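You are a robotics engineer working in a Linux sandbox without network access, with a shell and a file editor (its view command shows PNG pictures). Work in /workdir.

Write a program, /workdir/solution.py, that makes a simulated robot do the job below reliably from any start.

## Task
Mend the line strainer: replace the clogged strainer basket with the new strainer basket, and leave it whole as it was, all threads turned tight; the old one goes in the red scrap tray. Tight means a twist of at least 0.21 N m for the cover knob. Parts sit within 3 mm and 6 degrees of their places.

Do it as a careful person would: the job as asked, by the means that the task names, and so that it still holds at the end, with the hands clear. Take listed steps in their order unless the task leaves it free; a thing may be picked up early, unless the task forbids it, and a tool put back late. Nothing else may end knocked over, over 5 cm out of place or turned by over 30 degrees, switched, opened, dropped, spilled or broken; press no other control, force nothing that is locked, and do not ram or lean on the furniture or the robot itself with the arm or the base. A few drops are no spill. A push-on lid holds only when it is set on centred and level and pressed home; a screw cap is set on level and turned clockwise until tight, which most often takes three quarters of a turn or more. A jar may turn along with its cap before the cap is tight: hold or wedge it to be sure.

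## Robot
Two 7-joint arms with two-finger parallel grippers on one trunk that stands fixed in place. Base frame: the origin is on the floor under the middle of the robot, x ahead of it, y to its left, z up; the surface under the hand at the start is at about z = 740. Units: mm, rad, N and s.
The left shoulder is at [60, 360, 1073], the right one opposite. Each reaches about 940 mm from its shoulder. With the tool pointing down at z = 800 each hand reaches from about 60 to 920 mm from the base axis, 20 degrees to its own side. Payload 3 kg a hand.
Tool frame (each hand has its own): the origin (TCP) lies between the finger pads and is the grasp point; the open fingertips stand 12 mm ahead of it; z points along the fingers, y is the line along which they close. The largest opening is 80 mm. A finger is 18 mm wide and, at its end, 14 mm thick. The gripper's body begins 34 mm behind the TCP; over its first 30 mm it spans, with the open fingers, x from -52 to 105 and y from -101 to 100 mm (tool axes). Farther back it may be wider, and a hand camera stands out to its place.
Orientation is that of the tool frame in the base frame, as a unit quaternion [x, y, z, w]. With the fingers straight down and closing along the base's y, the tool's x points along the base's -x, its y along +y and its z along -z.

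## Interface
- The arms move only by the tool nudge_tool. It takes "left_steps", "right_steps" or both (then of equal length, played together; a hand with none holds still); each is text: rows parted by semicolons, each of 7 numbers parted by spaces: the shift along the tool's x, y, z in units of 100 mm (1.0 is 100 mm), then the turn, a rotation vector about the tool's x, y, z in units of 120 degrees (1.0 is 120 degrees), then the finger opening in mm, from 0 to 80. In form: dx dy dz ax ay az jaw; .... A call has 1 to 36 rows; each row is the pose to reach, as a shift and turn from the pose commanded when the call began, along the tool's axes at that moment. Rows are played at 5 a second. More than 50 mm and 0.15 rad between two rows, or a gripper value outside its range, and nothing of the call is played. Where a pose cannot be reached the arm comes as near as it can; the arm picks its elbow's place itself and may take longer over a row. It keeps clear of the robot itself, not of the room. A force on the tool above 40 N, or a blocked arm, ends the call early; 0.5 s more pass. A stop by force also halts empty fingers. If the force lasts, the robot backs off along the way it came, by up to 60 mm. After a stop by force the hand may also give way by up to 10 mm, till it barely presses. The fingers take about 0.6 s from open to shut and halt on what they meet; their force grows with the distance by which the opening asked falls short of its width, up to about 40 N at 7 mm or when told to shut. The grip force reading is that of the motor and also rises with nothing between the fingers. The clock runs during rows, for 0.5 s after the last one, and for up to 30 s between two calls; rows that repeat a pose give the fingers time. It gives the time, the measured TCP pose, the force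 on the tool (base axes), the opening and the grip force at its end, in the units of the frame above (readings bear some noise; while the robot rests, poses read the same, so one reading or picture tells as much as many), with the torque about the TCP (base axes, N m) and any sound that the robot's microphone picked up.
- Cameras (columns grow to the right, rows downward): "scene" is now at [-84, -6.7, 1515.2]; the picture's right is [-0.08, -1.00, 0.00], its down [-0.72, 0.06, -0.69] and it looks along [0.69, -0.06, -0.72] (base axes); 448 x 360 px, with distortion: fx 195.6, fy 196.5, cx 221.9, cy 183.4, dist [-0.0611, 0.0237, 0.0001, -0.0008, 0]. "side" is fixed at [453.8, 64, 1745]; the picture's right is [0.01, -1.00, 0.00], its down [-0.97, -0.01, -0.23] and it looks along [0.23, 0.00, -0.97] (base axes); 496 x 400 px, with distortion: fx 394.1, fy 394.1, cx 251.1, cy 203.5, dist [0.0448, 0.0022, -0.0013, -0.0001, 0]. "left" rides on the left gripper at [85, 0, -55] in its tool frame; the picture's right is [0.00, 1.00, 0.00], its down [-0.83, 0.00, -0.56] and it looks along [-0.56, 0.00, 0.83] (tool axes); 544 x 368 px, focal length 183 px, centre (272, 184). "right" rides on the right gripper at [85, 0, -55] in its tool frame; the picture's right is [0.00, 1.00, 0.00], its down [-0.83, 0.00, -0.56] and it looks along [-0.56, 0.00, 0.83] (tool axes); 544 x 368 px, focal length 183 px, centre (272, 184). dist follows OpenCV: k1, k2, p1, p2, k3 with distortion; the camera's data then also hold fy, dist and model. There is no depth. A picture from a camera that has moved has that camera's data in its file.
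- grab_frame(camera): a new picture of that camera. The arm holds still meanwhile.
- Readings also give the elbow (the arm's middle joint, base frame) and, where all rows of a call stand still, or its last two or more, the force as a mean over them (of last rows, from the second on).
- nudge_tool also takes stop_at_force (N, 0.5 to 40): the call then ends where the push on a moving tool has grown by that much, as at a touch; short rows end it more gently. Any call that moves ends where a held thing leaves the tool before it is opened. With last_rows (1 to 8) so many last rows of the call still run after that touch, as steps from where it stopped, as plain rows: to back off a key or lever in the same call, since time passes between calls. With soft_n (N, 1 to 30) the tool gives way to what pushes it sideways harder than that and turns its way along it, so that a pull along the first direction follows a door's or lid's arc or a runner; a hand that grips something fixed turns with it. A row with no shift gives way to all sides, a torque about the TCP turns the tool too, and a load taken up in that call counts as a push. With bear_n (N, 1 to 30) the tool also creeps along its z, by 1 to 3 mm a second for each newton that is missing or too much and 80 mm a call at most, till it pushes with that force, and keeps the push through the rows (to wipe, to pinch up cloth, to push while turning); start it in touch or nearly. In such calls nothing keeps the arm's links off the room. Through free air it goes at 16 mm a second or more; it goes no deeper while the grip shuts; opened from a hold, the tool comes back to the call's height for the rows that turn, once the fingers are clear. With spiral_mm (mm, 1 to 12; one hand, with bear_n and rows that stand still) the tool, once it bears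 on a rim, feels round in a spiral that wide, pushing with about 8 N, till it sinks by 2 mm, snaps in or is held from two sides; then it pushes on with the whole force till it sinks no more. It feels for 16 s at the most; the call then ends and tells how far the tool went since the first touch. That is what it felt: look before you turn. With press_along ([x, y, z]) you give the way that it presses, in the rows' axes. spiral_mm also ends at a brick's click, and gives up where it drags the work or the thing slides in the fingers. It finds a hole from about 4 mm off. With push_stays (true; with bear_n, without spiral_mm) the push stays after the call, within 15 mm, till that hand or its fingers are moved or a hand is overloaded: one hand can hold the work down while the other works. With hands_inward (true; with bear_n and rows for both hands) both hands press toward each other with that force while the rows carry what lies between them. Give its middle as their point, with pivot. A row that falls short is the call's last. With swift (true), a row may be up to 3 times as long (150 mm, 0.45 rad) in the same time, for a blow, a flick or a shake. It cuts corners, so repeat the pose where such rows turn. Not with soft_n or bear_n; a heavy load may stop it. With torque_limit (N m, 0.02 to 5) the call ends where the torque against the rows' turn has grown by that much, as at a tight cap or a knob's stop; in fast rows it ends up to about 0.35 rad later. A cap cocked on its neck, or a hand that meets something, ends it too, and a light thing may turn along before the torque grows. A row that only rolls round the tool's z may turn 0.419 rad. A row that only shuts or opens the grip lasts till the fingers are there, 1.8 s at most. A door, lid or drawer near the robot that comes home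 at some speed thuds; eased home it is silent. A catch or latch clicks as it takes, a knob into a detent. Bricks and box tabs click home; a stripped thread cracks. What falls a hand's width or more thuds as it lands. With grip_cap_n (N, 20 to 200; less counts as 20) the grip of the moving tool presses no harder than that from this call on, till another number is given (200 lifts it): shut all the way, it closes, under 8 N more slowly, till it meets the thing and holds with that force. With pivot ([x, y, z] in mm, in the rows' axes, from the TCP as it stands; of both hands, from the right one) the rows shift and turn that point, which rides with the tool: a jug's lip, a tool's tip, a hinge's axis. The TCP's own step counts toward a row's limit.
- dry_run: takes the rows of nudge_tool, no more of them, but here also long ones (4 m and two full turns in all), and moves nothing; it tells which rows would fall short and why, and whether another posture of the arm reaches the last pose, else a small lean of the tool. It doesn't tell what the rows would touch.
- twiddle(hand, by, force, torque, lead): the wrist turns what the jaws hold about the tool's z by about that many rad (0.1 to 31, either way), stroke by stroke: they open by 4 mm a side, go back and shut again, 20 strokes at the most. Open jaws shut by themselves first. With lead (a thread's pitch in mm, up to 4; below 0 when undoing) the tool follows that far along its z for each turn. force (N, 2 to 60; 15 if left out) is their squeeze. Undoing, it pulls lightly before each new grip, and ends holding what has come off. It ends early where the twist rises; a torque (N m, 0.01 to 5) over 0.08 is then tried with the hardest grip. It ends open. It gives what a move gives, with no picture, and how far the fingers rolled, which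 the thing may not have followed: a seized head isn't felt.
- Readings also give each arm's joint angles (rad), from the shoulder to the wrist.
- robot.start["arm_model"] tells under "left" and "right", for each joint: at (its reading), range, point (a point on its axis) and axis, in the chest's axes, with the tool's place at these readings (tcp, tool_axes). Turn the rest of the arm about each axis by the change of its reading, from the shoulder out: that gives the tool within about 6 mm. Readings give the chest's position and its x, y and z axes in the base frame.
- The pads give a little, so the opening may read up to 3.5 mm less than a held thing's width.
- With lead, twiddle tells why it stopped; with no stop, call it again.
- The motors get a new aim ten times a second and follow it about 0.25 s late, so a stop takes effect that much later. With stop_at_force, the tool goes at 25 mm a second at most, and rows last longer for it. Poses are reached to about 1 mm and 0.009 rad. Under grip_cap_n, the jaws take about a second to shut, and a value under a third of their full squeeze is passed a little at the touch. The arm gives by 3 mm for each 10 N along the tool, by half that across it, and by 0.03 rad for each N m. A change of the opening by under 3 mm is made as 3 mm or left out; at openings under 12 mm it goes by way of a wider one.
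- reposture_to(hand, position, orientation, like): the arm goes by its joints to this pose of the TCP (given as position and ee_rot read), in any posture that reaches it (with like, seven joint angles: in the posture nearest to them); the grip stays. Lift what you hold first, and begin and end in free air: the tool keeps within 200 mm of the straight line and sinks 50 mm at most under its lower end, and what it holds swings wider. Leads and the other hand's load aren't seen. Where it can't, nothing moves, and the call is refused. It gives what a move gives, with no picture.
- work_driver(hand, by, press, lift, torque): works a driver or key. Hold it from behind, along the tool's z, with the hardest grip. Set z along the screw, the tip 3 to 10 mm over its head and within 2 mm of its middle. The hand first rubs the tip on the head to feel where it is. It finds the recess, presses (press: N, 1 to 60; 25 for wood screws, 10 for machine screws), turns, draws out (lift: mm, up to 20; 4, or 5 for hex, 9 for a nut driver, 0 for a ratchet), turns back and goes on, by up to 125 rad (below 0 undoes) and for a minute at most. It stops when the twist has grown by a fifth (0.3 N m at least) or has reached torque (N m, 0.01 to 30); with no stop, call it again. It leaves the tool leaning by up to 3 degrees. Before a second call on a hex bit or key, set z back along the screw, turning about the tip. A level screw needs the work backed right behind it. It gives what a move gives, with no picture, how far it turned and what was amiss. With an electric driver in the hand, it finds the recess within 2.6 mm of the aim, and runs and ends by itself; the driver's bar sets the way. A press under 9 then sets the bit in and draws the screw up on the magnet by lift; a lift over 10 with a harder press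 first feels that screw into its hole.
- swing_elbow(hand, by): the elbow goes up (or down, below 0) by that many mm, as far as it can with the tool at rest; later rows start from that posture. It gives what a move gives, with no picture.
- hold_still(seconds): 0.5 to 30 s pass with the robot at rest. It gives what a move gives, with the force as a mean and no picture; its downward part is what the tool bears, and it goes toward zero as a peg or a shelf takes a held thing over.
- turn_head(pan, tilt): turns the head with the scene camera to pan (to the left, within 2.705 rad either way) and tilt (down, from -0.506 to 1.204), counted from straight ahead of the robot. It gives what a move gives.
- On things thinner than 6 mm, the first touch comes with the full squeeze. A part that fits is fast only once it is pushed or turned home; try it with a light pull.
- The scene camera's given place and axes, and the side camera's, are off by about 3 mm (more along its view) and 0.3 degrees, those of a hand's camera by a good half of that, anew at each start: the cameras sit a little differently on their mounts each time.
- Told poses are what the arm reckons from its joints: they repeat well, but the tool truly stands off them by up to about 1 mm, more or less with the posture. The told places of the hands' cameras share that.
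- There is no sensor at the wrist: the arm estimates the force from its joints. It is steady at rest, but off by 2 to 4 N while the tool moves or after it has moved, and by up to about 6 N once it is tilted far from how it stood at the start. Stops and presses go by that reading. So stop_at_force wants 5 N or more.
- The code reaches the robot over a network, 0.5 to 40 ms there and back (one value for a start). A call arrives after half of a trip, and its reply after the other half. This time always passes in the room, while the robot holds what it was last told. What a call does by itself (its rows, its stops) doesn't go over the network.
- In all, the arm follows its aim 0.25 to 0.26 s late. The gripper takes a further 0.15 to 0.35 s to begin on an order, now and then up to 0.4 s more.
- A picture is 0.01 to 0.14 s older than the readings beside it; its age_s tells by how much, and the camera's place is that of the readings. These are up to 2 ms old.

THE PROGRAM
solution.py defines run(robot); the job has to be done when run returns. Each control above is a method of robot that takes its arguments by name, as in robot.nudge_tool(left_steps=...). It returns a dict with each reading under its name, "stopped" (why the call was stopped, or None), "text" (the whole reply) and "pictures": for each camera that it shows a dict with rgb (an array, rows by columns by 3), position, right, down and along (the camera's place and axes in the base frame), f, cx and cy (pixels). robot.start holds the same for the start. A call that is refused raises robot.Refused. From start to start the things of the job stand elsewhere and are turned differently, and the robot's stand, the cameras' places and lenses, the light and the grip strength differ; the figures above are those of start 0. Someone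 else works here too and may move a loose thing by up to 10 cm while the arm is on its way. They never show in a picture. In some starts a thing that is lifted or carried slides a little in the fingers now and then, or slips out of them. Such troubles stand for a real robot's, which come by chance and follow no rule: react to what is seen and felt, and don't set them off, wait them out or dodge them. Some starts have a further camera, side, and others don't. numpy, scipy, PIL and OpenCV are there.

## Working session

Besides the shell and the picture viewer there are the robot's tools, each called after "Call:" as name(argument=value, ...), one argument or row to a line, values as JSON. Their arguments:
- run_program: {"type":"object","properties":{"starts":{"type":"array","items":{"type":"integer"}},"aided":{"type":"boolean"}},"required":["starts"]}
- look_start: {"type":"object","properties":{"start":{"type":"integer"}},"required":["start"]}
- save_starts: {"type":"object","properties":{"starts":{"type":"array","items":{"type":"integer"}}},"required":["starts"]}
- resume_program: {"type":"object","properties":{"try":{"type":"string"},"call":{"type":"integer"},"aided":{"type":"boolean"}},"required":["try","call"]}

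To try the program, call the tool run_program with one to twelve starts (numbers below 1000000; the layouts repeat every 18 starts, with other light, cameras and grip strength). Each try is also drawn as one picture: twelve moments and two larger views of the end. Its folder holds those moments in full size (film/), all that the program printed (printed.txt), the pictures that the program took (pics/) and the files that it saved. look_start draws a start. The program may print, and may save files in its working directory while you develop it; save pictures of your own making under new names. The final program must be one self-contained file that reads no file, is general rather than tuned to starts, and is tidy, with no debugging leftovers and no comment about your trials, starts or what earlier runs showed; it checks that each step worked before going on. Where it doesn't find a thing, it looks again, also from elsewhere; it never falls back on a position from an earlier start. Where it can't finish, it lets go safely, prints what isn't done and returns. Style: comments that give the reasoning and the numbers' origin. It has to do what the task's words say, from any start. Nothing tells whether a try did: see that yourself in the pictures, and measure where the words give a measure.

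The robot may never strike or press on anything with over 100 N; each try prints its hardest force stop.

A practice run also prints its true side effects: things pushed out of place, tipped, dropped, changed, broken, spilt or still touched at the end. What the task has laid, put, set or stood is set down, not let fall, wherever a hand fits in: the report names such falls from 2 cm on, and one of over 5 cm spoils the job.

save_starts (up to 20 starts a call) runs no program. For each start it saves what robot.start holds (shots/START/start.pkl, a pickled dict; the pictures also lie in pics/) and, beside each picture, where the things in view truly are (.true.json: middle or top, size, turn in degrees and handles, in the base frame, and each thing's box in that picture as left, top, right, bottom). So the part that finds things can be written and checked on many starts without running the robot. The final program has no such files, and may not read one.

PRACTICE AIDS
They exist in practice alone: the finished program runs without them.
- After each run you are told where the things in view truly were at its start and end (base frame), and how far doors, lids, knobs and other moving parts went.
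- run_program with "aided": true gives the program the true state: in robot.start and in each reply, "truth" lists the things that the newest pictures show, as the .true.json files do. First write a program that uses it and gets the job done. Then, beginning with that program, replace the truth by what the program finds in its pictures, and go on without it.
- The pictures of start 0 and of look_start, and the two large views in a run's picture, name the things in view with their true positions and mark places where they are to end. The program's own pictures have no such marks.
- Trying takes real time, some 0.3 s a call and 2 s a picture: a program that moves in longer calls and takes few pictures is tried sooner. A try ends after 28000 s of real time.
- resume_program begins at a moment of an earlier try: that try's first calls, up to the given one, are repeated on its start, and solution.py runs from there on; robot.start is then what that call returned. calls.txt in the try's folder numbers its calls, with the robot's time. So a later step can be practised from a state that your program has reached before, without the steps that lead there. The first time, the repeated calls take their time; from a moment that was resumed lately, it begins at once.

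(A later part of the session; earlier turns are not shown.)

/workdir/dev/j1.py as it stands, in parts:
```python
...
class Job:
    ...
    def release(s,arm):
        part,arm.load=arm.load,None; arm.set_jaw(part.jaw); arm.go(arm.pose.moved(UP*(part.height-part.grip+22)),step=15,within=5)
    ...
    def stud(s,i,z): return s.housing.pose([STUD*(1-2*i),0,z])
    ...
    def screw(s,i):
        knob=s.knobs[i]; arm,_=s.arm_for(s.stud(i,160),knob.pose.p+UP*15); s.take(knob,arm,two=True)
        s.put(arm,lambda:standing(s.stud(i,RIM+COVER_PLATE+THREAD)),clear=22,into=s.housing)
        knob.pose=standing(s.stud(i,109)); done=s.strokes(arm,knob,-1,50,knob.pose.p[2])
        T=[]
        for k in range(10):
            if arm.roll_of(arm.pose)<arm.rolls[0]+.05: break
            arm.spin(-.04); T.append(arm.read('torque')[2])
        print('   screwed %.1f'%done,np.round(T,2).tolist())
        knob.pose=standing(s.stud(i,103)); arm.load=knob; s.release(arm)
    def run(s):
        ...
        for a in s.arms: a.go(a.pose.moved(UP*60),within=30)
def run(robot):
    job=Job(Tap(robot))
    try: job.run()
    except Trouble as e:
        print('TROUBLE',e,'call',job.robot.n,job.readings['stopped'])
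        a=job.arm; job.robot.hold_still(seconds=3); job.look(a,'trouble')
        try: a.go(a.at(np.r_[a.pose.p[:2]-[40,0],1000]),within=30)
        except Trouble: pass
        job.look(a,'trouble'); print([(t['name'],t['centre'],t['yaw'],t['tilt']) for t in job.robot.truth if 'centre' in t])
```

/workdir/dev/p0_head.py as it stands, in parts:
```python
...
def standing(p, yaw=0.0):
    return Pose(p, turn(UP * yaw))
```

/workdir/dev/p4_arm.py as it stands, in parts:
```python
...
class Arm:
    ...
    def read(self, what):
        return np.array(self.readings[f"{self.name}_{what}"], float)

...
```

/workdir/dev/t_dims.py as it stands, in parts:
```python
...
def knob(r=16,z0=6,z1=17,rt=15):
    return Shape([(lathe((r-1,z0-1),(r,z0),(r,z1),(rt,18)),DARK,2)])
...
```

```bash
cd /workdir; python - <<'E'
s=open('dev/j1.py').read()
s=s.replace("        knob.pose=standing(s.stud(i,109)); done=","        s.release(arm); return\n        knob.pose=standing(s.stud(i,109)); done=")
s=s.replace("def run(robot):\n","def run(robot):\n    import sys,builtins\n    out=open('out.txt','w')\n    def pr(*a):\n        t=' '.join(map(str,a)); out.write(t+'\\n'); out.flush()\n        if 'TROUBLE' in t or 'MOVED' in t or 'spiral' in t: builtins.print(t)\n    globals()['print']=pr\n")
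open('dev/j1.py','w').write(s)
E
cat dev/p0_head.py dev/p1_shape.py dev/p2_view.py dev/p3_parts.py dev/p4_arm.py dev/j1.py > solution.py
```

```text
(no output)
```

Call:
run_program(
  starts=[2,3,4,5,6,7],
  aided=true,
)

```text
start 2: the program ran to its end; ended at 593 s after 419 calls; force stops 0; side effects: none; picture: runs/013_start2/film.png
truly, at the start (base frame, mm): new strainer basket middle [577.0, 142.0, 789.0], turned 175.0 degrees; strainer cover middle [770.0, 150.0, 853.0], turned -90.0 degrees; cover knob middle [770.0, 208.0, 852.0], turned -90.0 degrees; cover knob middle [770.0, 92.0, 852.0], turned -90.0 degrees; red scrap tray top [642.0, -65.0, 744.0], turned -59.0 degrees; strainer housing middle [770.0, 150.0, 799.0], turned -90.0 degrees; red scrap tray middle [642.0, -65.0, 755.0], turned -59.0 degrees
truly, at the end (base frame, mm): new strainer basket middle [769.0, 150.0, 811.0], turned -179.0 degrees; strainer cover middle [770.0, 150.0, 853.0], turned -89.0 degrees; cover knob middle [769.0, 208.0, 858.0], turned 127.0 degrees; cover knob middle [770.0, 92.0, 858.0], turned 125.0 degrees; clogged strainer basket middle [642.0, -66.0, 793.0], turned -110.0 degrees; red scrap tray top [642.0, -65.0, 744.0], turned -59.0 degrees; strainer housing middle [770.0, 150.0, 799.0], turned -90.0 degrees; red scrap tray middle [642.0, -65.0, 755.0], turned -59.0 degrees; leaflet middle [1037.0, 76.0, 873.0], turned -81.0 degrees
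   spiral ['chest axes: [[1.0, 0.0, 0.0001], [0.0, 1.0, 0.0001], [-0.0001, -0.0001, 1.0]]', 'head pan, tilt: [-0.07, 0.75]'] gap 1.6 [-1.9 -0.9  1.6]

start 3: the program ran to its end; ended at 616 s after 412 calls; force stops 1, the hardest at 40 N; side effects: strainer knob1 is still touched; picture: runs/013_start3/film.png
truly, at the start (base frame, mm): new strainer basket middle [843.0, 272.0, 789.0], turned 7.0 degrees; strainer cover middle [720.0, 50.0, 853.0], turned -90.0 degrees; cover knob middle [720.0, 108.0, 852.0], turned -90.0 degrees; cover knob middle [720.0, -8.0, 852.0], turned -90.0 degrees; red scrap tray top [614.0, -164.0, 744.0], turned -87.0 degrees; red scrap tray middle [614.0, -164.0, 755.0], turned -87.0 degrees; strainer housing middle [720.0, 50.0, 799.0], turned -90.0 degrees
truly, at the end (base frame, mm): new strainer basket middle [719.0, 50.0, 812.0], turned -12.0 degrees; strainer cover middle [714.0, 53.0, 865.0], turned -94.0 degrees; cover knob middle [719.0, 108.0, 858.0], turned 125.0 degrees; cover knob middle [680.0, -7.0, 992.0], turned 135.0 degrees; clogged strainer basket middle [612.0, -165.0, 793.0], turned -99.0 degrees; red scrap tray top [614.0, -164.0, 744.0], turned -87.0 degrees; strainer housing middle [720.0, 50.0, 799.0], turned -90.0 degrees; red scrap tray middle [614.0, -164.0, 755.0], turned -87.0 degrees; leaflet middle [993.0, 50.0, 873.0], turned -91.0 degrees
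   spiral ['chest axes: [[1.0, 0.0, 0.0001], [0.0, 1.0, -0.0001], [-0.0001, 0.0001, 1.0]]', 'head pan, tilt: [-0.072, 0.787]'] gap 17.4 [-1.5 -1.8 17.4]
   spiral ['chest axes: [[1.0, 0.0, 0.0002], [0.0, 1.0, 0.0], [-0.0002, 0.0, 1.0]]', 'head pan, tilt: [-0.072, 0.787]'] gap 3.1 [0.6 0.5 3.1]
   spiral ['head pan, tilt: [-0.072, 0.787]', 'stopped in row 3 (left hand): it sank and bears again, or is held from two sides; the commanded pose is now the measured one'] gap 19.5 [-1.3  2.  19.5]
TROUBLE the left arm was stopped on its way: stopped in row 3 (left hand): the force on the tool passed its limit at 40 N (the readings are from after the stop); the commanded pose is now the measured one call 408 stopped in row 3 (left hand): the force on the tool passed its limit at 40 N (the readings are from after the stop); the commanded pose is now the measured one

start 4: the program ran to its end; ended at 572 s after 405 calls; force stops 1, the hardest at 40 N; side effects: none; picture: runs/013_start4/film.png
truly, at the start (base frame, mm): new strainer basket middle [626.0, 181.0, 789.0], turned -79.0 degrees; strainer cover middle [720.0, 50.0, 853.0], turned -90.0 degrees; cover knob middle [720.0, 108.0, 852.0], turned -90.0 degrees; cover knob middle [720.0, -8.0, 852.0], turned -90.0 degrees; red scrap tray top [721.0, -182.0, 744.0], turned -119.0 degrees; red scrap tray middle [721.0, -182.0, 755.0], turned -119.0 degrees; strainer housing middle [720.0, 50.0, 799.0], turned -90.0 degrees
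truly, at the end (base frame, mm): new strainer basket middle [719.0, 50.0, 811.0], turned -85.0 degrees; strainer cover middle [720.0, 50.0, 853.0], turned -90.0 degrees; cover knob middle [720.0, 108.0, 858.0], turned 128.0 degrees; cover knob middle [720.0, -8.0, 858.0], turned 125.0 degrees; clogged strainer basket middle [721.0, -182.0, 793.0], turned -107.0 degrees; red scrap tray top [721.0, -182.0, 744.0], turned -119.0 degrees; strainer housing middle [720.0, 50.0, 799.0], turned -90.0 degrees; red scrap tray middle [721.0, -182.0, 755.0], turned -119.0 degrees; leaflet middle [986.0, 168.0, 873.0], turned -97.0 degrees

start 5: the program ran to its end; ended at 578 s after 412 calls; force stops 0; side effects: none; picture: runs/013_start5/film.png
truly, at the start (base frame, mm): new strainer basket middle [820.0, 144.0, 789.0], turned -73.0 degrees; strainer cover middle [720.0, 50.0, 853.0], turned -90.0 degrees; cover knob middle [720.0, 108.0, 852.0], turned -90.0 degrees; cover knob middle [720.0, -8.0, 852.0], turned -90.0 degrees; red scrap tray top [662.0, -173.0, 744.0], turned -81.0 degrees; strainer housing middle [720.0, 50.0, 799.0], turned -90.0 degrees; red scrap tray middle [662.0, -173.0, 755.0], turned -81.0 degrees
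truly, at the end (base frame, mm): new strainer basket middle [719.0, 49.0, 811.0], turned -82.0 degrees; strainer cover middle [720.0, 49.0, 853.0], turned -90.0 degrees; cover knob middle [719.0, 107.0, 858.0], turned 125.0 degrees; cover knob middle [720.0, -9.0, 858.0], turned 123.0 degrees; clogged strainer basket middle [663.0, -174.0, 793.0], turned -105.0 degrees; red scrap tray top [662.0, -173.0, 744.0], turned -81.0 degrees; strainer housing middle [720.0, 49.0, 799.0], turned -90.0 degrees; red scrap tray middle [662.0, -173.0, 755.0], turned -81.0 degrees; leaflet middle [1050.0, -18.0, 873.0], turned -80.0 degrees
   take strainer cover fit-truth [ 0.2  0.1 -0.3] yaw -0.49 share 0.87 MOVED [67.2 33.1  0. ]
   take cover knob fit-truth [ 0.5  0.2 -0.4] yaw 0.00 share 0.88 MOVED [-0.2  3.8  0. ]

start 6: the program ran to its end; ended at 573 s after 398 calls; force stops 0; side effects: none; picture: runs/013_start6/film.png
truly, at the start (base frame, mm): new strainer basket middle [665.0, 292.0, 789.0], turned 10.0 degrees; strainer cover middle [720.0, 50.0, 853.0], turned -90.0 degrees; cover knob middle [720.0, 108.0, 852.0], turned -90.0 degrees; cover knob middle [720.0, -8.0, 852.0], turned -90.0 degrees; red scrap tray top [761.0, -146.0, 744.0], turned -62.0 degrees; red scrap tray middle [761.0, -146.0, 755.0], turned -62.0 degrees; strainer housing middle [720.0, 50.0, 799.0], turned -90.0 degrees
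truly, at the end (base frame, mm): new strainer basket middle [720.0, 50.0, 811.0], turned -9.0 degrees; strainer cover middle [720.0, 50.0, 853.0], turned -89.0 degrees; cover knob middle [719.0, 108.0, 858.0], turned 113.0 degrees; cover knob middle [720.0, -8.0, 858.0], turned 139.0 degrees; clogged strainer basket middle [762.0, -147.0, 793.0], turned -105.0 degrees; red scrap tray top [761.0, -146.0, 744.0], turned -62.0 degrees; strainer housing middle [720.0, 50.0, 799.0], turned -90.0 degrees; red scrap tray middle [761.0, -146.0, 755.0], turned -62.0 degrees; leaflet middle [1014.0, 183.0, 873.0], turned -81.0 degrees
   spiral ['head pan, tilt: [0.099, 0.742]', 'stopped in row 3 (left hand): it sank and bears again, or is held from two sides; the commanded pose is now the measured one'] gap 4.0 [-0.2  0.5  4. ]

start 7: the program ran to its end; ended at 605 s after 417 calls; force stops 0; side effects: none; picture: runs/013_start7/film.png
truly, at the start (base frame, mm): new strainer basket middle [908.0, 157.0, 789.0], turned -90.0 degrees; strainer cover middle [770.0, 50.0, 853.0], turned -90.0 degrees; cover knob middle [770.0, 108.0, 852.0], turned -90.0 degrees; cover knob middle [770.0, -8.0, 852.0], turned -90.0 degrees; red scrap tray top [836.0, -140.0, 744.0], turned -83.0 degrees; strainer housing middle [770.0, 50.0, 799.0], turned -90.0 degrees; red scrap tray middle [836.0, -140.0, 755.0], turned -83.0 degrees
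truly, at the end (base frame, mm): new strainer basket middle [770.0, 49.0, 811.0], turned -100.0 degrees; strainer cover middle [770.0, 49.0, 853.0], turned -90.0 degrees; cover knob middle [770.0, 108.0, 858.0], turned 128.0 degrees; cover knob middle [770.0, -8.0, 858.0], turned 37.0 degrees; clogged strainer basket middle [834.0, -140.0, 793.0], turned -104.0 degrees; red scrap tray top [836.0, -140.0, 744.0], turned -83.0 degrees; strainer housing middle [770.0, 50.0, 799.0], turned -90.0 degrees; red scrap tray middle [836.0, -140.0, 755.0], turned -83.0 degrees; leaflet middle [1102.0, 50.0, 873.0], turned -82.0 degrees
   take strainer cover fit-truth [ 0.3 -0.1 -0. ] yaw 0.01 share 0.88 MOVED [68.9 38.2  0. ]
```

```bash
cd /workdir; sed -n '/^cover on/,$p' runs/013_start3/out.txt | head -14 | cut -c1-200; echo; grep -h "hand " runs/013_start*/out.txt | awk '{print}' | python -c "
import sys,re
for l in sys.stdin:
    v=[float(x) for x in re.findall(r'-?\d+\.\d*',l.split('truth-belief')[1])] if 'None' not in l else [0]
    t=int(re.findall(r'(\d+)\)\$',l.strip())[0]) if 'None' not in l else -1
    if max(map(abs,v))>1.8 or t: print(l.strip()[:170])
"; grep -n "40 N" runs/013_start4/log.txt | cut -c1-250; grep -B6 -A1 "40 N" runs/013_start4/log.txt | cut -c1-220; grep -B3 -A1 spiral runs/013_start{2,6}/out.txt | cut -c1-200
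```

```text
cover on
   take strainer cover fit-truth [-0.3  0.3 -0.5] yaw 0.11 share 0.82 
   take2 strainer cover fit-truth [-0.6  0.3 -0.1] yaw 0.00 share 0.77 
   grip strainer cover 33.8 36.3 dF [ 1.4  1.  -0.2]
   hand gripped strainer cover shift [-0.   0.2  0.5] rot [ 0.2 -0.8 -0.1] share 0.88 truth-belief (array([ 0.6, -0.3,  0.1]), 0)
   put strainer housing fit-truth [-0.3 -0.3 -0.2] yaw 0.13 share 0.83 
   put2 strainer housing fit-truth [-0.8 -0.4  0.7] yaw -0.04 share 0.68 
   hand before put strainer cover shift [ 1.4  0.3 -1.4] rot [-0.1 -3.2 -1.2] share 0.29 truth-belief (array([ 0.3,  0.7, -4.9]), 1)
   put strainer cover True gap 25.3 [-1.8  2.2 -1.5]
   spiral ['head pan, tilt: [-0.072, 0.787]', 'stopped in row 3 (left hand): it sank and bears again, or is held from two sides; the commanded pose is now the measured one'] gap 19.5 [-1.3  2.  19.5]
   gap 19.6
screw 1 508.2
   take cover knob fit-truth [-1.1  0.5  0.2] yaw 0.00 share 0.97 
   take2 cover knob fit-truth [-0.7  0.4 -0.1] yaw 0.00 share 0.94 

hand before put strainer cover shift [ 0.2 -1.3  1.1] rot [2.  0.8 0.3] share 0.28 truth-belief (array([-0.4,  0.4, -4.2]), 0)
hand gripped cover knob shift [ 0.7 -0.4 -0.1] rot [ 0.7  0.6 -0. ] share 0.89 truth-belief (array([-0.2, -0.2, -0.3]), 1)
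hand before put cover knob shift [ 0.1 -0.5  0.2] rot [ 0.6  0.2 -0. ] share 0.97 truth-belief (array([ 0.3, -0.4, -0.3]), 1)
hand before put cover knob shift [ 0.3  0.1 -0.2] rot [-0.1 -0.2 -0. ] share 1.00 truth-belief (array([ 0.7,  0.6, -0.2]), 1)
hand before put clogged strainer basket shift [-0.7 -0.4 -0.1] rot [-0.  -0.6 -0. ] share 0.38 truth-belief (array([  0.5,  -0.1, -17.7]), 0)
hand before put new strainer basket shift [-1.  -0.7  2.7] rot [ 0.2 -1.2 -0. ] share 0.81 truth-belief (array([ 0.8, -0. , -5.6]), 0)
hand before put strainer cover shift [ 1.4  0.3 -1.4] rot [-0.1 -3.2 -1.2] share 0.29 truth-belief (array([ 0.3,  0.7, -4.9]), 1)
hand before put cover knob shift [ 0.2 -0.   0. ] rot [ 0. -2. -0.] share 0.21 truth-belief (array([-1.5,  1. , -5.4]), 3)
hand off cover knob shift [-0.1  0.1 -0.4] rot [-0.2  1.2  0. ] share 1.00 truth-belief (array([-0.2,  0.3, -0.8]), 1)
hand before put cover knob shift [ 0.1  0.1 -0.4] rot [-0.2  1.  -0. ] share 1.00 truth-belief (array([ 0.1,  0.7, -0.5]), 1)
hand before put cover knob shift [-0.1  0.1 -0.6] rot [-0.  -0.2 -0. ] share 1.00 truth-belief (array([-0.3, -0.2,  1.1]), 1)
hand gripped clogged strainer basket shift [-3.6 -0.4  0.8] rot [ 0.1 -1.5  0. ] share 0.95 truth-belief (array([-1.9, -0.7,  0.6]), 0)
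hand before put clogged strainer basket shift [ 0.6  0.1 -0.7] rot [-0.3  0.5 -0. ] share 0.84 truth-belief (array([-2.3,  1. ,  0.8]), 0)
209:108 t168.2 left {} p[719.8, -7.6, 858.2] F[-1.6, -1.2, -1.8] T[0.15, -0.13, 0.03] w36.0 q7 1.826 ["left joints allow a turn about the tool's z of: [5.934, -0.349]", 'stops so far: 1, the hardest at 40 N', 'stopped in row 1 (left hand): the force 
211:109 t171.8 left {} p[720.2, -7.6, 858.0] F[0.8, -1.0, -0.1] T[0.13, 0.02, 0.17] w39.9 q7 -3.227 ["left joints allow a turn about the tool's z of: [0.524, -5.76]", 'stops so far: 1, the hardest at 40 N']
213:110 t172.9 left {} p[720.7, -8.0, 859.4] F[-0.9, -2.4, 0.4] T[0.19, -0.17, 0.08] w39.9 q7 -3.231 ["left joints allow a turn about the tool's z of: [0.524, -5.76]", 'stops so far: 1, the hardest at 40 N']
215:111 t174.0 left {} p[720.7, -8.0, 859.5] F[-1.1, -2.3, 0.4] T[0.17, -0.18, 0.08] w39.9 q7 -3.231 ["left joints allow a turn about the tool's z of: [0.524, -5.76]", 'stops so far: 1, the hardest at 40 N']
217:112 t175.1 left {} p[719.7, -8.1, 858.4] F[-0.1, -2.8, -0.3] T[0.3, -0.06, 0.08] w39.9 q7 -3.224 ["left joints allow a turn about the tool's z of: [0.524, -5.76]", 'stops so far: 1, the hardest at 40 N']
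219:113 t176.2 left {} p[720.5, -7.9, 859.4] F[0.5, -1.8, -0.3] T[0.18, 0.04, 0.11] w39.9 q7 -3.215 ["left joints allow a turn about the tool's z of: [0.524, -5.76]", 'stops so far: 1, the hardest at 40 N']
221:114 t177.3 left {} p[720.4, -8.0, 859.5] F[0.1, -1.7, -0.3] T[0.15, 0.03, 0.09] w30.9 q7 -3.217 ["left joints allow a turn about the tool's z of: [0.524, -5.76]", 'stops so far: 1, the hardest at 40 N']
223:115 t180.7 left {} p[720.3, -8.2, 860.0] F[-0.7, -1.5, 2.9] T[0.07, -0.16, -0.06] w30.9 q7 1.836 ["left joints allow a turn about the tool's z of: [5.934, -0.349]", 'stops so far: 1, the hardest at 40 N']
225:116 t181.8 left {} p[720.4, -8.1, 858.8] F[0.6, -2.3, 0.3] T[0.21, 0.02, 0.06] w39.9 q7 1.829 ["left joints allow a turn about the tool's z of: [5.934, -0.349]", 'stops so far: 1, the hardest at 40 N']
227:117 t185.3 left {} p[720.9, -7.6, 859.3] F[-0.7, -2.5, -1.2] T[0.18, -0.08, 0.01] w39.9 q7 -3.229 ["left joints allow a turn about the tool's z of: [0.524, -5.76]", 'stops so far: 1, the hardest at 40 N']
229:118 t186.4 left {} p[720.2, -8.9, 859.4] F[0.3, -1.4, -1.5] T[0.11, 0.07, 0.03] w39.9 q7 -3.224 ["left joints allow a turn about the tool's z of: [0.524, -5.76]", 'stops so far: 1, the hardest at 40 N']
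231:119 t187.5 left {} p[720.1, -8.0, 860.0] F[0.1, -2.2, -0.1] T[0.28, 0.06, 0.05] w39.9 q7 -3.231 ["left joints allow a turn about the tool's z of: [0.524, -5.76]", 'stops so far: 1, the hardest at 40 N']
233:120 t188.7 left {} p[720.0, -7.9, 860.1] F[-0.5, -1.6, -0.8] T[0.27, -0.04, 0.08] w39.9 q7 -3.224 ["left joints allow a turn about the tool's z of: [0.524, -5.76]", 'stops so far: 1, the hardest at 40 N']
235:121 t189.8 left {} p[720.4, -7.6, 860.5] F[-0.5, -1.3, -0.6] T[0.14, -0.11, 0.06] w39.9 q7 -3.227 ["left joints allow a turn about the tool's z of: [0.524, -5.76]", 'stops so far: 1, the hardest at 40 N']
237:122 t190.9 left {} p[720.3, -7.7, 860.4] F[-0.7, -1.4, -0.6] T[0.14, -0.1, 0.08] w30.6 q7 -3.227 ["left joints allow a turn about the tool's z of: [0.524, -5.76]", 'stops so far: 1, the hardest at 40 N']
239:123 t194.2 left {} p[720.4, -7.8, 860.9] F[-0.4, -2.2, 2.4] T[0.21, -0.19, 0.07] w30.6 q7 1.833 ["left joints allow a turn about the tool's z of: [5.934, -0.349]", 'stops so far: 1, the hardest at 40 N']
241:124 t195.3 left {} p[720.6, -7.8, 859.6] F[-2.0, -1.5, -0.3] T[0.18, -0.27, 0.11] w40.5 q7 1.824 ["left joints allow a turn about the tool's z of: [5.934, -0.349]", 'stops so far: 1, the hardest at 40 N']
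243:125 t198.8 left {} p[720.6, -8.1, 860.1] F[0.1, -0.6, -1.6] T[0.06, 0.06, -0.06] w40.5 q7 -3.227 ["left joints allow a turn about the tool's z of: [0.524, -5.76]", 'stops so far: 1, the hardest at 40 N']
245:126 t199.9 left {} p[720.8, -8.2, 860.5] F[0.0, -0.6, -1.5] T[0.06, 0.05, -0.07] w40.5 q7 -3.224 ["left joints allow a turn about the tool's z of: [0.524, -5.76]", 'stops so far: 1, the hardest at 40 N']
247:127 t201.1 left {} p[719.7, -8.2, 860.8] F[-0.3, -1.6, -0.8] T[0.18, -0.13, -0.01] w40.5 q7 -3.232 ["left joints allow a turn about the tool's z of: [0.524, -5.76]", 'stops so far: 1, the hardest at 40 N']
249:128 t202.2 left {} p[720.0, -7.8, 861.0] F[0.5, -1.0, 0.0] T[0.15, -0.07, 0.02] w40.5 q7 -3.231 ["left joints allow a turn about the tool's z of: [0.524, -5.76]", 'stops so far: 1, the hardest at 40 N']
251:129 t203.3 left {} p[720.7, -8.1, 861.0] F[0.2, -1.9, -1.3] T[0.3, 0.01, 0.0] w40.5 q7 -3.225 ["left joints allow a turn about the tool's z of: [0.524, -5.76]", 'stops so far: 1, the hardest at 40 N']
253:130 t204.4 left {} p[720.7, -8.3, 861.1] F[-0.2, -2.4, -1.5] T[0.3, -0.03, -0.06] w31.2 q7 -3.227 ["left joints allow a turn about the tool's z of: [0.524, -5.76]", 'stops so far: 1, the hardest at 40 N']
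255:131 t207.7 left {} p[720.5, -8.4, 861.5] F[-0.1, -2.8, 1.0] T[0.1, -0.13, -0.01] w31.2 q7 1.829 ["left joints allow a turn about the tool's z of: [5.934, -0.349]", 'stops so far: 1, the hardest at 40 N']
257:132 t209.2 left {} p[720.5, -8.1, 860.5] F[-1.1, -2.2, -0.3] T[0.22, -0.25, 0.04] w40.2 q7 1.829 ["left joints allow a turn about the tool's z of: [5.934, -0.349]", 'stops so far: 1, the hardest at 40 N']
259:133 t212.7 left {} p[720.2, -7.7, 860.4] F[-0.4, -0.4, 0.7] T[0.08, -0.11, -0.07] w40.2 q7 -3.229 ["left joints allow a turn about the tool's z of: [0.524, -5.76]", 'stops so far: 1, the hardest at 40 N']
261:134 t213.8 left {} p[720.5, -8.9, 862.2] F[0.9, -1.2, 0.1] T[0.14, 0.08, -0.01] w40.2 q7 -3.232 ["left joints allow a turn about the tool's z of: [0.524, -5.76]", 'stops so far: 1, the hardest at 40 N']
263:135 t214.9 left {} p[720.6, -7.9, 861.1] F[-1.1, -0.5, 0.2] T[0.07, -0.09, 0.0] w40.2 q7 -3.224 ["left joints allow a turn about the tool's z of: [0.524, -5.76]", 'stops so far: 1, the hardest at 40 N']
265:136 t216.0 left {} p[720.6, -7.6, 862.0] F[-0.2, -1.7, -1.5] T[0.14, -0.06, 0.09] w40.2 q7 -3.229 ["left joints allow a turn about the tool's z of: [0.524, -5.76]", 'stops so far: 1, the hardest at 40 N']
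267:137 t217.2 left {} p[719.3, -7.7, 861.3] F[0.4, -1.1, 0.7] T[0.15, 0.03, 0.02] w40.2 q7 -3.232 ["left joints allow a turn about the tool's z of: [0.524, -5.76]", 'stops so far: 1, the hardest at 40 N']
269:138 t218.3 left {} p[719.6, -7.6, 861.5] F[1.4, 1.7, -0.6] T[0.14, 0.1, -0.01] w30.6 q7 -3.231 ["left joints allow a turn about the tool's z of: [0.524, -5.76]", 'stops so far: 1, the hardest at 40 N']
271:139 t221.6 left {} p[720.5, -7.7, 861.9] F[1.7, 0.4, 1.4] T[0.24, -0.13, -0.01] w30.6 q7 1.831 ["left joints allow a turn about the tool's z of: [5.934, -0.349]", 'stops so far: 1, the hardest at 40 N']
273:140 t222.7 left {} p[720.0, -8.2, 861.6] F[0.0, -0.9, -1.0] T[0.07, -0.02, -0.01] w40.5 q7 1.824 ["left joints allow a turn about the tool's z of: [5.934, -0.349]", 'stops so far: 1, the hardest at 40 N']
275:141 t226.2 left {} p[720.3, -8.2, 861.3] F[-0.3, -2.3, -0.5] T[0.23, -0.04, 0.06] w40.5 q7 -3.236 ["left joints allow a turn about the tool's z of: [0.524, -5.76]", 'stops so far: 1, the hardest at 40 N']
277:142 t227.3 left {} p[720.2, -8.5, 862.6] F[-0.4, -1.7, -1.4] T[0.16, -0.05, 0.01] w40.5 q7 -3.225 ["left joints allow a turn about the tool's z of: [0.524, -5.76]", 'stops so far: 1, the hardest at 40 N']
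279:143 t228.5 left {} p[719.9, -7.5, 863.0] F[0.5, -1.9, -0.2] T[0.16, -0.03, 0.0] w40.5 q7 -3.229 ["left joints allow a turn about the tool's z of: [0.524, -5.76]", 'stops so far: 1, the hardest at 40 N']
281:144 t229.6 left {} p[720.1, -8.6, 861.9] F[0.3, -1.5, 0.2] T[0.18, -0.02, 0.01] w40.5 q7 -3.227 ["left joints allow a turn about the tool's z of: [0.524, -5.76]", 'stops so far: 1, the hardest at 40 N']
283:145 t230.7 left {} p[720.0, -7.4, 863.0] F[0.1, -2.0, 0.4] T[0.08, -0.04, 0.02] w40.5 q7 -3.225 ["left joints allow a turn about the tool's z of: [0.524, -5.76]", 'stops so far: 1, the hardest at 40 N']
285:146 t231.6 left {} p[719.9, -7.6, 863.0] F[-0.6, -3.0, -0.5] T[0.18, 0.0, 0.0] w30.9 q7 -3.225 ["left joints allow a turn about the tool's z of: [0.524, -5.76]", 'stops so far: 1, the hardest at 40 N']
287:147 t235.0 left {} p[720.5, -7.4, 863.8] F[0.6, -1.8, 2.3] T[0.23, -0.14, -0.04] w30.9 q7 1.829 ["left joints allow a turn about the tool's z of: [5.934, -0.349]", 'stops so far: 1, the hardest at 40 N']
289:148 t236.2 left {} p[720.0, -7.8, 862.4] F[-0.6, -1.8, 0.9] T[0.14, -0.12, 0.02] w39.9 q7 1.824 ["left joints allow a turn about the tool's z of: [5.934, -0.349]", 'stops so far: 1, the hardest at 40 N']
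291:149 t239.7 left {} p[720.5, -7.9, 862.9] F[0.8, -2.9, 0.6] T[0.24, 0.04, 0.0] w39.9 q7 -3.232 ["left joints allow a turn about the tool's z of: [0.524, -5.76]", 'stops so far: 1, the hardest at 40 N']
293:150 t240.8 left {} p[720.3, -8.0, 862.8] F[-0.6, 0.3, 0.7] T[0.01, -0.14, 0.02] w39.9 q7 -3.231 ["left joints allow a turn about the tool's z of: [0.524, -5.76]", 'stops so far: 1, the hardest at 40 N']
295:151 t241.9 left {} p[720.3, -8.0, 862.9] F[0.8, -2.0, -0.3] T[0.29, 0.02, 0.0] w39.9 q7 -3.224 ["left joints allow a turn about the tool's z of: [0.524, -5.76]", 'stops so far: 1, the hardest at 40 N']
297:152 t243.0 left {} p[720.2, -7.4, 864.0] F[-0.4, -2.9, -0.9] T[0.32, -0.18, -0.01] w39.9 q7 -3.232 ["left joints allow a turn about the tool's z of: [0.524, -5.76]", 'stops so far: 1, the hardest at 40 N']
299:153 t244.1 left {} p[720.4, -8.3, 863.2] F[-0.2, -1.7, 0.0] T[0.25, -0.06, 0.08] w39.9 q7 -3.232 ["left joints allow a turn about the tool's z of: [0.524, -5.76]", 'stops so far: 1, the hardest at 40 N']
301:154 t245.2 left {} p[720.4, -8.4, 863.2] F[-0.4, -2.4, 0.0] T[0.32, -0.1, 0.07] w31.2 q7 -3.234 ["left joints allow a turn about the tool's z of: [0.524, -5.76]", 'stops so far: 1, the hardest at 40 N']
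303:155 t248.6 left {} p[720.5, -8.2, 863.0] F[-1.1, -1.5, -0.4] T[0.14, -0.03, 0.06] w31.2 q7 1.827 ["left joints allow a turn about the tool's z of: [5.934, -0.349]", 'stops so far: 1, the hardest at 40 N']
305:156 t250.3 left {'stop_at_force': 6.0} p[720.7, -8.5, 884.7] F[0.6, -2.0, -1.6] T[0.16, -0.03, 0.0] w31.2 q7 1.827 ["left joints allow a turn about the tool's z of: [5.934, -0.349]", 'stops so far: 1, the hardest at 40 N']
308:158 t252.1 left {} p[720.0, -9.1, 884.8] F[-0.1, 0.0, -1.2] T[-0.02, -0.01, 0.01] w31.2 q7 0.038 ["left joints allow a turn about the tool's z of: [4.014, -2.269]", 'stops so far: 1, the hardest at 40 N']
310:159 t253.2 left {} p[719.8, -8.7, 898.4] F[-0.2, -3.5, -1.9] T[0.39, 0.0, -0.06] w31.2 q7 0.038 ["left joints allow a turn about the tool's z of: [4.014, -2.269]", 'stops so far: 1, the hardest at 40 N']
312:160 t256.2 left {} p[561.6, 330.7, 898.9] F[-0.5, -1.7, -0.8] T[0.14, -0.17, 0.09] w31.2 q7 -0.024 ["left joints allow a turn about the tool's z of: [3.665, -2.094]", 'stops so far: 1, the hardest at 40 N']
314:161 t258.3 left {} p[560.2, 330.4, 765.9] F[0.0, -2.3, -0.7] T[0.12, -0.02, 0.11] w31.2 q7 -0.037 ["left joints allow a turn about the tool's z of: [4.363, -2.793]", 'stops so far: 1, the hardest at 40 N']
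316:162 t259.4 left {} p[560.3, 330.4, 765.9] F[-0.6, 0.0, 0.3] T[-0.1, -0.05, 0.09] w31.2 q7 -0.044 ["left joints allow a turn about the tool's z of: [4.363, -2.793]", 'stops so far: 1, the hardest at 40 N']
318:163 t260.5 left {} p[560.1, 329.4, 765.8] F[-0.4, -0.9, 0.1] T[0.02, -0.05, 0.0] w31.2 q7 -0.042 ["left joints allow a turn about the tool's z of: [4.363, -2.793]", 'stops so far: 1, the hardest at 40 N']
320:164 t261.6 left {} p[560.3, 330.4, 765.7] F[0.4, -1.9, -1.3] T[0.11, 0.13, -0.01] w31.2 q7 -0.045 ["left joints allow a turn about the tool's z of: [4.363, -2.793]", 'stops so far: 1, the hardest at 40 N']
323:166 t263.1 left {'stop_at_force': 6.0} p[560.2, 330.1, 753.7] F[-0.4, -1.1, -0.9] T[0.0, -0.12, 0.17] w31.2 q7 -0.045 ["left joints allow a turn about the tool's z of: [4.363, -2.793]", 'stops so far: 1, the hardest at 40 N', "stopped in row 5 (l
325:167 t264.2 left {} p[560.3, 330.1, 753.7] F[-0.4, -1.4, -0.9] T[0.02, -0.13, 0.17] w40.2 q7 -0.045 ["left joints allow a turn about the tool's z of: [4.363, -2.793]", 'stops so far: 1, the hardest at 40 N']
327:168 t265.5 left {} p[560.1, 330.3, 779.8] F[-1.5, -0.9, -1.6] T[0.16, -0.17, 0.05] w40.2 q7 -0.042 ["left joints allow a turn about the tool's z of: [4.363, -2.793]", 'stops so far: 1, the hardest at 40 N']
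< truncated lines 88-796 >
...50 t0 cloket[721, -182, 793] y-107 t0 string[720, 50, 799] y-90 t0 redray[721, -182, 755] y-119 t0 lea
372 t531.2 left {} p[560.7, 330.9, 779.6] F[1.0, -0.9, 0.0] T[0.11, 0.0, 0.11] w40.2 q7 0.009 ["left joints allow a turn about the tool's z of: [4.363, -2.793]", 'stops so far: 1, the hardest at 40 N']
      newket[719, 50, 811] y-85 t0 strver[720, 50, 853] y-90 t0 covnob[720, 108, 858] y128 t0 covnob[560, 330, 749] y150 t0 cloket[721, -182, 793] y-107 t0 string[720, 50, 799] y-90 t0 redray[721, -182, 755] y-119 t0 lea
373 t532.3 left {} p[560.2, 330.4, 779.5] F[0.4, -1.2, -1.4] T[0.08, -0.05, 0.07] w40.2 q7 0.01 ["left joints allow a turn about the tool's z of: [4.363, -2.793]", 'stops so far: 1, the hardest at 40 N']
      newket[719, 50, 811] y-85 t0 strver[720, 50, 853] y-90 t0 covnob[720, 108, 858] y128 t0 covnob[560, 330, 749] y150 t0 cloket[721, -182, 793] y-107 t0 string[720, 50, 799] y-90 t0 redray[721, -182, 755] y-119 t0 lea
374 t534.0 left {'stop_at_force': 6.0} p[560.1, 330.5, 755.4] F[0.2, -1.4, 1.2] T[0.13, -0.02, 0.16] w40.2 q7 0.01 ["left joints allow a turn about the tool's z of: [4.363, -2.793]", 'stops so far: 1, the hardest at 40 N
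      newket[719, 50, 811] y-85 t0 strver[720, 50, 853] y-90 t0 covnob[720, 108, 858] y128 t0 covnob[560, 330, 749] y150 t0 cloket[721, -182, 793] y-107 t0 string[720, 50, 799] y-90 t0 redray[721, -182, 755] y-119 t0
375 t535.2 left {} p[560.8, 329.9, 755.5] F[1.8, -1.3, -0.9] T[0.13, 0.13, 0.12] w40.2 q7 0.024 ["left joints allow a turn about the tool's z of: [4.363, -2.793]", 'stops so far: 1, the hardest at 40 N']
      newket[719, 50, 811] y-85 t0 strver[720, 50, 853] y-90 t0 covnob[720, 108, 858] y128 t0 covnob[560, 330, 749] y150 t0 cloket[721, -182, 793] y-107 t0 string[720, 50, 799] y-90 t0 redray[721, -182, 755] y-119 t0
376 t536.3 left {} p[560.8, 330.9, 755.5] F[0.6, -0.9, -0.8] T[0.13, 0.04, 0.13] w40.2 q7 0.01 ["left joints allow a turn about the tool's z of: [4.363, -2.793]", 'stops so far: 1, the hardest at 40 N']
      newket[719, 50, 811] y-85 t0 strver[720, 50, 853] y-90 t0 covnob[720, 108, 858] y128 t0 covnob[560, 330, 749] y150 t0 cloket[721, -182, 793] y-107 t0 string[720, 50, 799] y-90 t0 redray[721, -182, 755] y-119 t0
377 t537.4 left {} p[561.1, 329.8, 756.9] F[-0.6, -1.5, -1.2] T[0.18, -0.04, 0.15] w40.2 q7 0.012 ["left joints allow a turn about the tool's z of: [4.363, -2.793]", 'stops so far: 1, the hardest at 40 N']
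      newket[719, 50, 811] y-85 t0 strver[720, 50, 853] y-90 t0 covnob[720, 108, 858] y128 t0 covnob[560, 330, 749] y150 t0 cloket[721, -182, 793] y-107 t0 string[720, 50, 799] y-90 t0 redray[721, -182, 755] y-119 t0
378 t538.5 left {} p[559.7, 330.9, 755.1] F[0.4, -2.4, -0.7] T[0.34, 0.12, 0.11] w40.2 q7 0.003 ["left joints allow a turn about the tool's z of: [4.363, -2.793]", 'stops so far: 1, the hardest at 40 N']
      newket[719, 50, 811] y-85 t0 strver[720, 50, 853] y-90 t0 covnob[720, 108, 858] y128 t0 covnob[560, 330, 749] y150 t0 cloket[721, -182, 793] y-107 t0 string[720, 50, 799] y-90 t0 redray[721, -182, 755] y-119 t0
379 t539.6 left {} p[559.7, 330.9, 755.0] F[0.4, -2.5, -0.9] T[0.35, 0.11, 0.11] w31.2 q7 0.003 ["left joints allow a turn about the tool's z of: [4.363, -2.793]", 'stops so far: 1, the hardest at 40 N']
      newket[719, 50, 811] y-85 t0 strver[720, 50, 853] y-90 t0 covnob[720, 108, 858] y128 t0 covnob[560, 331, 749] y150 t0 cloket[721, -182, 793] y-107 t0 string[720, 50, 799] y-90 t0 redray[721, -182, 755] y-119 t0
      newket[719, 50, 811] y-85 t0 strver[720, 50, 853] y-90 t0 covnob[720, 108, 858] y128 t0 covnob[560, 331, 749] y150 t0 cloket[721, -182, 793] y-107 t0 string[720, 50, 799] y-90 t0 redray[721, -182, 755] y-119 t0
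381 t541.8 left {'stop_at_force': 15} p[560.0, 330.4, 785.0] F[0.8, -1.6, -1.0] T[0.09, -0.02, 0.06] w31.2 q7 0.003 ["left joints allow a turn about the tool's z of: [4.363, -2.793]", 'stops so far: 1, the hardest at 40 
      newket[719, 50, 811] y-85 t0 strver[720, 50, 853] y-90 t0 covnob[720, 108, 858] y128 t0 covnob[560, 330, 779] y150 t0 cloket[721, -182, 793] y-107 t0 string[720, 50, 799] y-90 t0 redray[721, -182, 755] y-119 t0 lea
382 t543.7 left {} p[559.6, 330.5, 898.6] F[0.5, -2.0, -2.7] T[0.12, 0.15, -0.06] w31.2 q7 -0.005 ["left joints allow a turn about the tool's z of: [3.665, -2.094]", 'stops so far: 1, the hardest at 40 N']
      newket[719, 50, 811] y-85 t0 strver[720, 50, 853] y-90 t0 covnob[720, 108, 858] y128 t0 covnob[560, 330, 893] y150 t0 cloket[721, -182, 793] y-107 t0 string[720, 50, 799] y-90 t0 redray[721, -182, 755] y-119 t0
383 t546.6 left {} p[720.7, -7.8, 896.5] F[-0.5, -0.8, 0.3] T[0.14, -0.04, 0.11] w31.2 q7 0.072 ["left joints allow a turn about the tool's z of: [4.014, -2.269]", 'stops so far: 1, the hardest at 40 N']
      newket[719, 50, 811] y-85 t0 strver[720, 50, 853] y-90 t0 covnob[720, 108, 858] y128 t0 covnob[721, -8, 890] y125 t0 cloket[721, -182, 793] y-107 t0 string[720, 50, 799] y-90 t0 redray[721, -182, 755] y-119 t0 leal
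384 t547.7 left {} p[719.8, -6.9, 886.2] F[0.0, -2.8, -0.4] T[0.26, -0.05, 0.14] w31.2 q7 0.073 ["left joints allow a turn about the tool's z of: [4.014, -2.269]", 'stops so far: 1, the hardest at 40 N']
      newket[719, 50, 811] y-85 t0 strver[720, 50, 853] y-90 t0 covnob[720, 108, 858] y128 t0 covnob[720, -7, 880] y125 t0 cloket[721, -182, 793] y-107 t0 string[720, 50, 799] y-90 t0 redray[721, -182, 755] y-119 t0 leal
385 t548.8 left {} p[719.6, -8.1, 885.8] F[0.7, -1.8, -1.7] T[0.19, 0.0, 0.1] w31.2 q7 0.07 ["left joints allow a turn about the tool's z of: [4.014, -2.269]", 'stops so far: 1, the hardest at 40 N']
      newket[719, 50, 811] y-85 t0 strver[720, 50, 853] y-90 t0 covnob[720, 108, 858] y128 t0 covnob[720, -8, 880] y124 t1 cloket[721, -182, 793] y-107 t0 string[720, 50, 799] y-90 t0 redray[721, -182, 755] y-119 t0 leal
386 t550.0 left {} p[719.9, -7.7, 885.9] F[0.8, -0.4, -0.5] T[0.08, 0.05, 0.16] w31.2 q7 0.073 ["left joints allow a turn about the tool's z of: [4.014, -2.269]", 'stops so far: 1, the hardest at 40 N']
      newket[719, 50, 811] y-85 t0 strver[720, 50, 853] y-90 t0 covnob[720, 108, 858] y128 t0 covnob[720, -8, 880] y125 t0 cloket[721, -182, 793] y-107 t0 string[720, 50, 799] y-90 t0 redray[721, -182, 755] y-119 t0 leal
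387 t551.1 left {} p[719.7, -6.4, 886.0] F[1.0, -2.2, -0.7] T[0.2, 0.06, 0.13] w31.2 q7 0.073 ["left joints allow a turn about the tool's z of: [4.014, -2.269]", 'stops so far: 1, the hardest at 40 N']
      newket[719, 50, 811] y-85 t0 strver[720, 50, 853] y-90 t0 covnob[720, 108, 858] y128 t0 covnob[720, -7, 880] y125 t0 cloket[721, -182, 793] y-107 t0 string[720, 50, 799] y-90 t0 redray[721, -182, 755] y-119 t0 leal
      newket[719, 50, 811] y-85 t0 strver[720, 50, 853] y-90 t0 covnob[720, 108, 858] y128 t0 covnob[720, -7, 880] y125 t0 cloket[721, -182, 793] y-107 t0 string[720, 50, 799] y-90 t0 redray[721, -182, 755] y-119 t0 leal
389 t554.0 left {} p[719.7, -6.5, 886.4] F[-1.2, -1.2, -1.2] T[0.11, -0.12, 0.03] w31.2 q7 -2.887 ["left joints allow a turn about the tool's z of: [0.873, -5.411]", 'stops so far: 1, the hardest at 40 N']
      newket[719, 50, 811] y-85 t0 strver[720, 50, 853] y-90 t0 covnob[720, 108, 858] y128 t0 covnob[719, -7, 880] y-56 t0 cloket[721, -182, 793] y-107 t0 string[720, 50, 799] y-90 t0 redray[721, -182, 755] y-119 t0 leal
      newket[719, 50, 811] y-85 t0 strver[720, 50, 853] y-90 t0 covnob[720, 108, 858] y128 t0 covnob[719, -7, 880] y-56 t0 cloket[721, -182, 793] y-107 t0 string[720, 50, 799] y-90 t0 redray[721, -182, 755] y-119 t0 leal
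391 t556.3 left {} p[719.8, -6.3, 885.7] F[0.3, -0.1, 0.2] T[-0.03, -0.11, 0.13] w31.2 q7 0.051 ["left joints allow a turn about the tool's z of: [4.014, -2.269]", 'stops so far: 1, the hardest at 40 N']
      newket[719, 50, 811] y-85 t0 strver[720, 50, 853] y-90 t0 covnob[720, 108, 858] y128 t0 covnob[720, -7, 880] y124 t0 cloket[721, -182, 793] y-107 t0 string[720, 50, 799] y-90 t0 redray[721, -182, 755] y-119 t0 leal
392 t557.4 left {} p[719.8, -8.7, 885.6] F[0.3, -1.8, -1.5] T[0.09, 0.09, 0.1] w31.2 q7 0.068 ["left joints allow a turn about the tool's z of: [4.014, -2.269]", 'stops so far: 1, the hardest at 40 N']
      newket[719, 50, 811] y-85 t0 strver[720, 50, 853] y-90 t0 covnob[720, 108, 858] y128 t0 covnob[720, -9, 879] y125 t0 cloket[721, -182, 793] y-107 t0 string[720, 50, 799] y-90 t0 redray[721, -182, 755] y-119 t0 leal
393 t558.6 left {} p[719.6, -7.0, 885.4] F[-0.8, -2.6, -1.8] T[0.13, -0.04, 0.03] w31.2 q7 0.061 ["left joints allow a turn about the tool's z of: [4.014, -2.269]", 'stops so far: 1, the hardest at 40 N']
      newket[719, 50, 811] y-85 t0 strver[720, 50, 853] y-90 t0 covnob[720, 108, 858] y128 t0 covnob[720, -7, 879] y125 t1 cloket[721, -182, 793] y-107 t0 string[720, 50, 799] y-90 t0 redray[721, -182, 755] y-119 t0 leal
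394 t559.7 left {} p[719.6, -7.0, 885.3] F[-0.3, -2.2, -0.7] T[0.14, -0.06, -0.04] w31.2 q7 0.058 ["left joints allow a turn about the tool's z of: [4.014, -2.269]", 'stops so far: 1, the hardest at 40 N']
      newket[719, 50, 811] y-85 t0 strver[720, 50, 853] y-90 t0 covnob[720, 108, 858] y128 t0 covnob[720, -7, 879] y125 t0 cloket[721, -182, 793] y-107 t0 string[720, 50, 799] y-90 t0 redray[721, -182, 755] y-119 t0 leal
395 t560.8 left {} p[719.5, -8.2, 885.2] F[-0.9, -0.1, -0.4] T[-0.01, -0.01, 0.02] w31.2 q7 0.059 ["left joints allow a turn about the tool's z of: [4.014, -2.269]", 'stops so far: 1, the hardest at 40 N']
      newket[719, 50, 811] y-85 t0 strver[720, 50, 853] y-90 t0 covnob[720, 108, 858] y128 t0 covnob[720, -8, 879] y125 t0 cloket[721, -182, 793] y-107 t0 string[720, 50, 799] y-90 t0 redray[721, -182, 755] y-119 t0 leal
      newket[719, 50, 811] y-85 t0 strver[720, 50, 853] y-90 t0 covnob[720, 108, 858] y128 t0 covnob[720, -8, 879] y125 t0 cloket[721, -182, 793] y-107 t0 string[720, 50, 799] y-90 t0 redray[721, -182, 755] y-119 t0 leal
397 t561.9 left {} p[720.4, -7.3, 874.7] F[-0.7, -2.5, -1.2] T[0.22, -0.12, -0.04] w31.2 q7 0.058 ["left joints allow a turn about the tool's z of: [4.014, -2.269]", 'stops so far: 1, the hardest at 40 N']
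      newket[719, 50, 811] y-85 t0 strver[720, 50, 853] y-90 t0 covnob[720, 108, 858] y128 t0 covnob[721, -8, 869] y125 t0 cloket[721, -182, 793] y-107 t0 string[720, 50, 799] y-90 t0 redray[721, -182, 755] y-119 t0 leal
398 t563.1 left {} p[719.8, -7.3, 875.4] F[0.8, -2.3, -2.4] T[0.24, 0.02, -0.05] w31.2 q7 0.054 ["left joints allow a turn about the tool's z of: [4.014, -2.269]", 'stops so far: 1, the hardest at 40 N']
      newket[719, 50, 811] y-85 t0 strver[720, 50, 853] y-90 t0 covnob[720, 108, 858] y128 t0 covnob[720, -7, 869] y124 t1 cloket[721, -182, 793] y-107 t0 string[720, 50, 799] y-90 t0 redray[721, -182, 755] y-119 t0 leal
399 t564.2 left {} p[719.9, -7.3, 875.3] F[-0.3, -3.1, -1.3] T[0.25, -0.08, -0.04] w31.2 q7 0.058 ["left joints allow a turn about the tool's z of: [4.014, -2.269]", 'stops so far: 1, the hardest at 40 N']
      newket[719, 50, 811] y-85 t0 strver[720, 50, 853] y-90 t0 covnob[720, 108, 858] y128 t0 covnob[720, -7, 869] y125 t0 cloket[721, -182, 793] y-107 t0 string[720, 50, 799] y-90 t0 redray[721, -182, 755] y-119 t0 leal
400 t565.3 left {} p[720.0, -8.6, 875.3] F[0.5, -1.5, -1.8] T[0.15, 0.07, -0.08] w31.2 q7 0.059 ["left joints allow a turn about the tool's z of: [4.014, -2.269]", 'stops so far: 1, the hardest at 40 N']
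      newket[719, 50, 811] y-85 t0 strver[720, 50, 853] y-90 t0 covnob[720, 108, 858] y128 t0 covnob[720, -8, 869] y125 t0 cloket[721, -182, 793] y-107 t0 string[720, 50, 799] y-90 t0 redray[721, -182, 755] y-119 t0 leal
401 t566.7 left {'stop_at_force': 6.0} p[719.8, -8.0, 864.2] F[-0.2, -0.9, -0.1] T[0.1, -0.11, 0.11] w31.2 q7 0.059 ["left joints allow a turn about the tool's z of: [4.014, -2.269]", 'stops so far: 1, the hardest at 40 
      newket[719, 50, 811] y-85 t0 strver[720, 50, 853] y-90 t0 covnob[720, 108, 858] y128 t0 covnob[720, -8, 858] y125 t0 cloket[721, -182, 793] y-107 t0 string[720, 50, 799] y-90 t0 redray[721, -182, 755] y-119 t0 leal
402 t568.3 left {} p[719.8, -8.0, 864.2] F[-0.4, -0.9, -0.3] T[0.12, -0.13, 0.1] w40.2 q7 0.059 ["left joints allow a turn about the tool's z of: [4.014, -2.269]", 'stops so far: 1, the hardest at 40 N']
      newket[719, 50, 811] y-85 t0 strver[720, 50, 853] y-90 t0 covnob[720, 108, 858] y128 t0 covnob[720, -8, 858] y125 t0 cloket[721, -182, 793] y-107 t0 string[720, 50, 799] y-90 t0 redray[721, -182, 755] y-119 t0 leal
403 t569.6 left {} p[719.5, -8.1, 890.2] F[0.1, -1.6, -2.1] T[0.1, -0.06, 0.0] w40.2 q7 0.059 ["left joints allow a turn about the tool's z of: [4.014, -2.269]", 'stops so far: 1, the hardest at 40 N']
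      newket[719, 50, 811] y-85 t0 strver[720, 50, 853] y-90 t0 covnob[720, 108, 858] y128 t0 covnob[720, -8, 858] y125 t0 cloket[721, -182, 793] y-107 t0 string[720, 50, 799] y-90 t0 redray[721, -182, 755] y-119 t0 leal
404 t571.0 left {} p[718.7, -8.5, 950.5] F[-1.5, -2.1, -1.4] T[0.19, -0.21, 0.15] w40.2 q7 0.054 ["left joints allow a turn about the tool's z of: [4.014, -2.269]", 'stops so far: 1, the hardest at 40 N']
      newket[719, 50, 811] y-85 t0 strver[720, 50, 853] y-90 t0 covnob[720, 108, 858] y128 t0 covnob[720, -8, 858] y125 t0 cloket[721, -182, 793] y-107 t0 string[720, 50, 799] y-90 t0 redray[721, -182, 755] y-119 t0 leal
405 t572.3 right {} p[450.2, -429.3, 1060.1] F[0.9, -1.8, 1.5] T[0.28, 0.25, -0.05] w34.2 q7 0.065 ["right joints allow a turn about the tool's z of: [2.967, -4.538]", 'stops so far: 1, the hardest at 40 N']
      newket[719, 50, 811] y-85 t0 strver[720, 50, 853] y-90 t0 covnob[720, 108, 858] y128 t0 covnob[720, -8, 858] y125 t0 cloket[721, -182, 793] y-107 t0 string[720, 50, 799] y-90 t0 redray[721, -182, 755] y-119 t0 leal
runs/013_start2/out.txt-   hand gripped strainer cover shift [-0.3 -0.  -0.1] rot [-0.1 -0.7  0.3] share 0.74 truth-belief (array([-0. ,  0.3,  0.5]), 0)
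runs/013_start2/out.txt-   hand before put strainer cover shift [ 0.2 -1.3  1.1] rot [2.  0.8 0.3] share 0.28 truth-belief (array([-0.4,  0.4, -4.2]), 0)
runs/013_start2/out.txt-   put strainer cover True gap 3.8 [ 0.2 -2.1 -4.1]
runs/013_start2/out.txt:   spiral ['chest axes: [[1.0, 0.0, 0.0001], [0.0, 1.0, 0.0001], [-0.0001, -0.0001, 1.0]]', 'head pan, tilt: [-0.07, 0.75]'] gap 1.6 [-1.9 -0.9  1.6]
runs/013_start2/out.txt-   gap 1.6
--
runs/013_start6/out.txt-   put2 strainer housing fit-truth [-0.1 -0.1 -0.5] yaw 0.15 share 0.85 
runs/013_start6/out.txt-   hand before put cover knob shift [0.3 0.  0. ] rot [-0.4  0.5  0. ] share 1.00 truth-belief (array([-0.2,  0.2, -0.5]), 0)
runs/013_start6/out.txt-   put cover knob True gap 4.0 [-0.2  0.1  2.3]
runs/013_start6/out.txt:   spiral ['head pan, tilt: [0.099, 0.742]', 'stopped in row 3 (left hand): it sank and bears again, or is held from two sides; the commanded pose is now the measured one'] gap
runs/013_start6/out.txt-   gap 4.0
```

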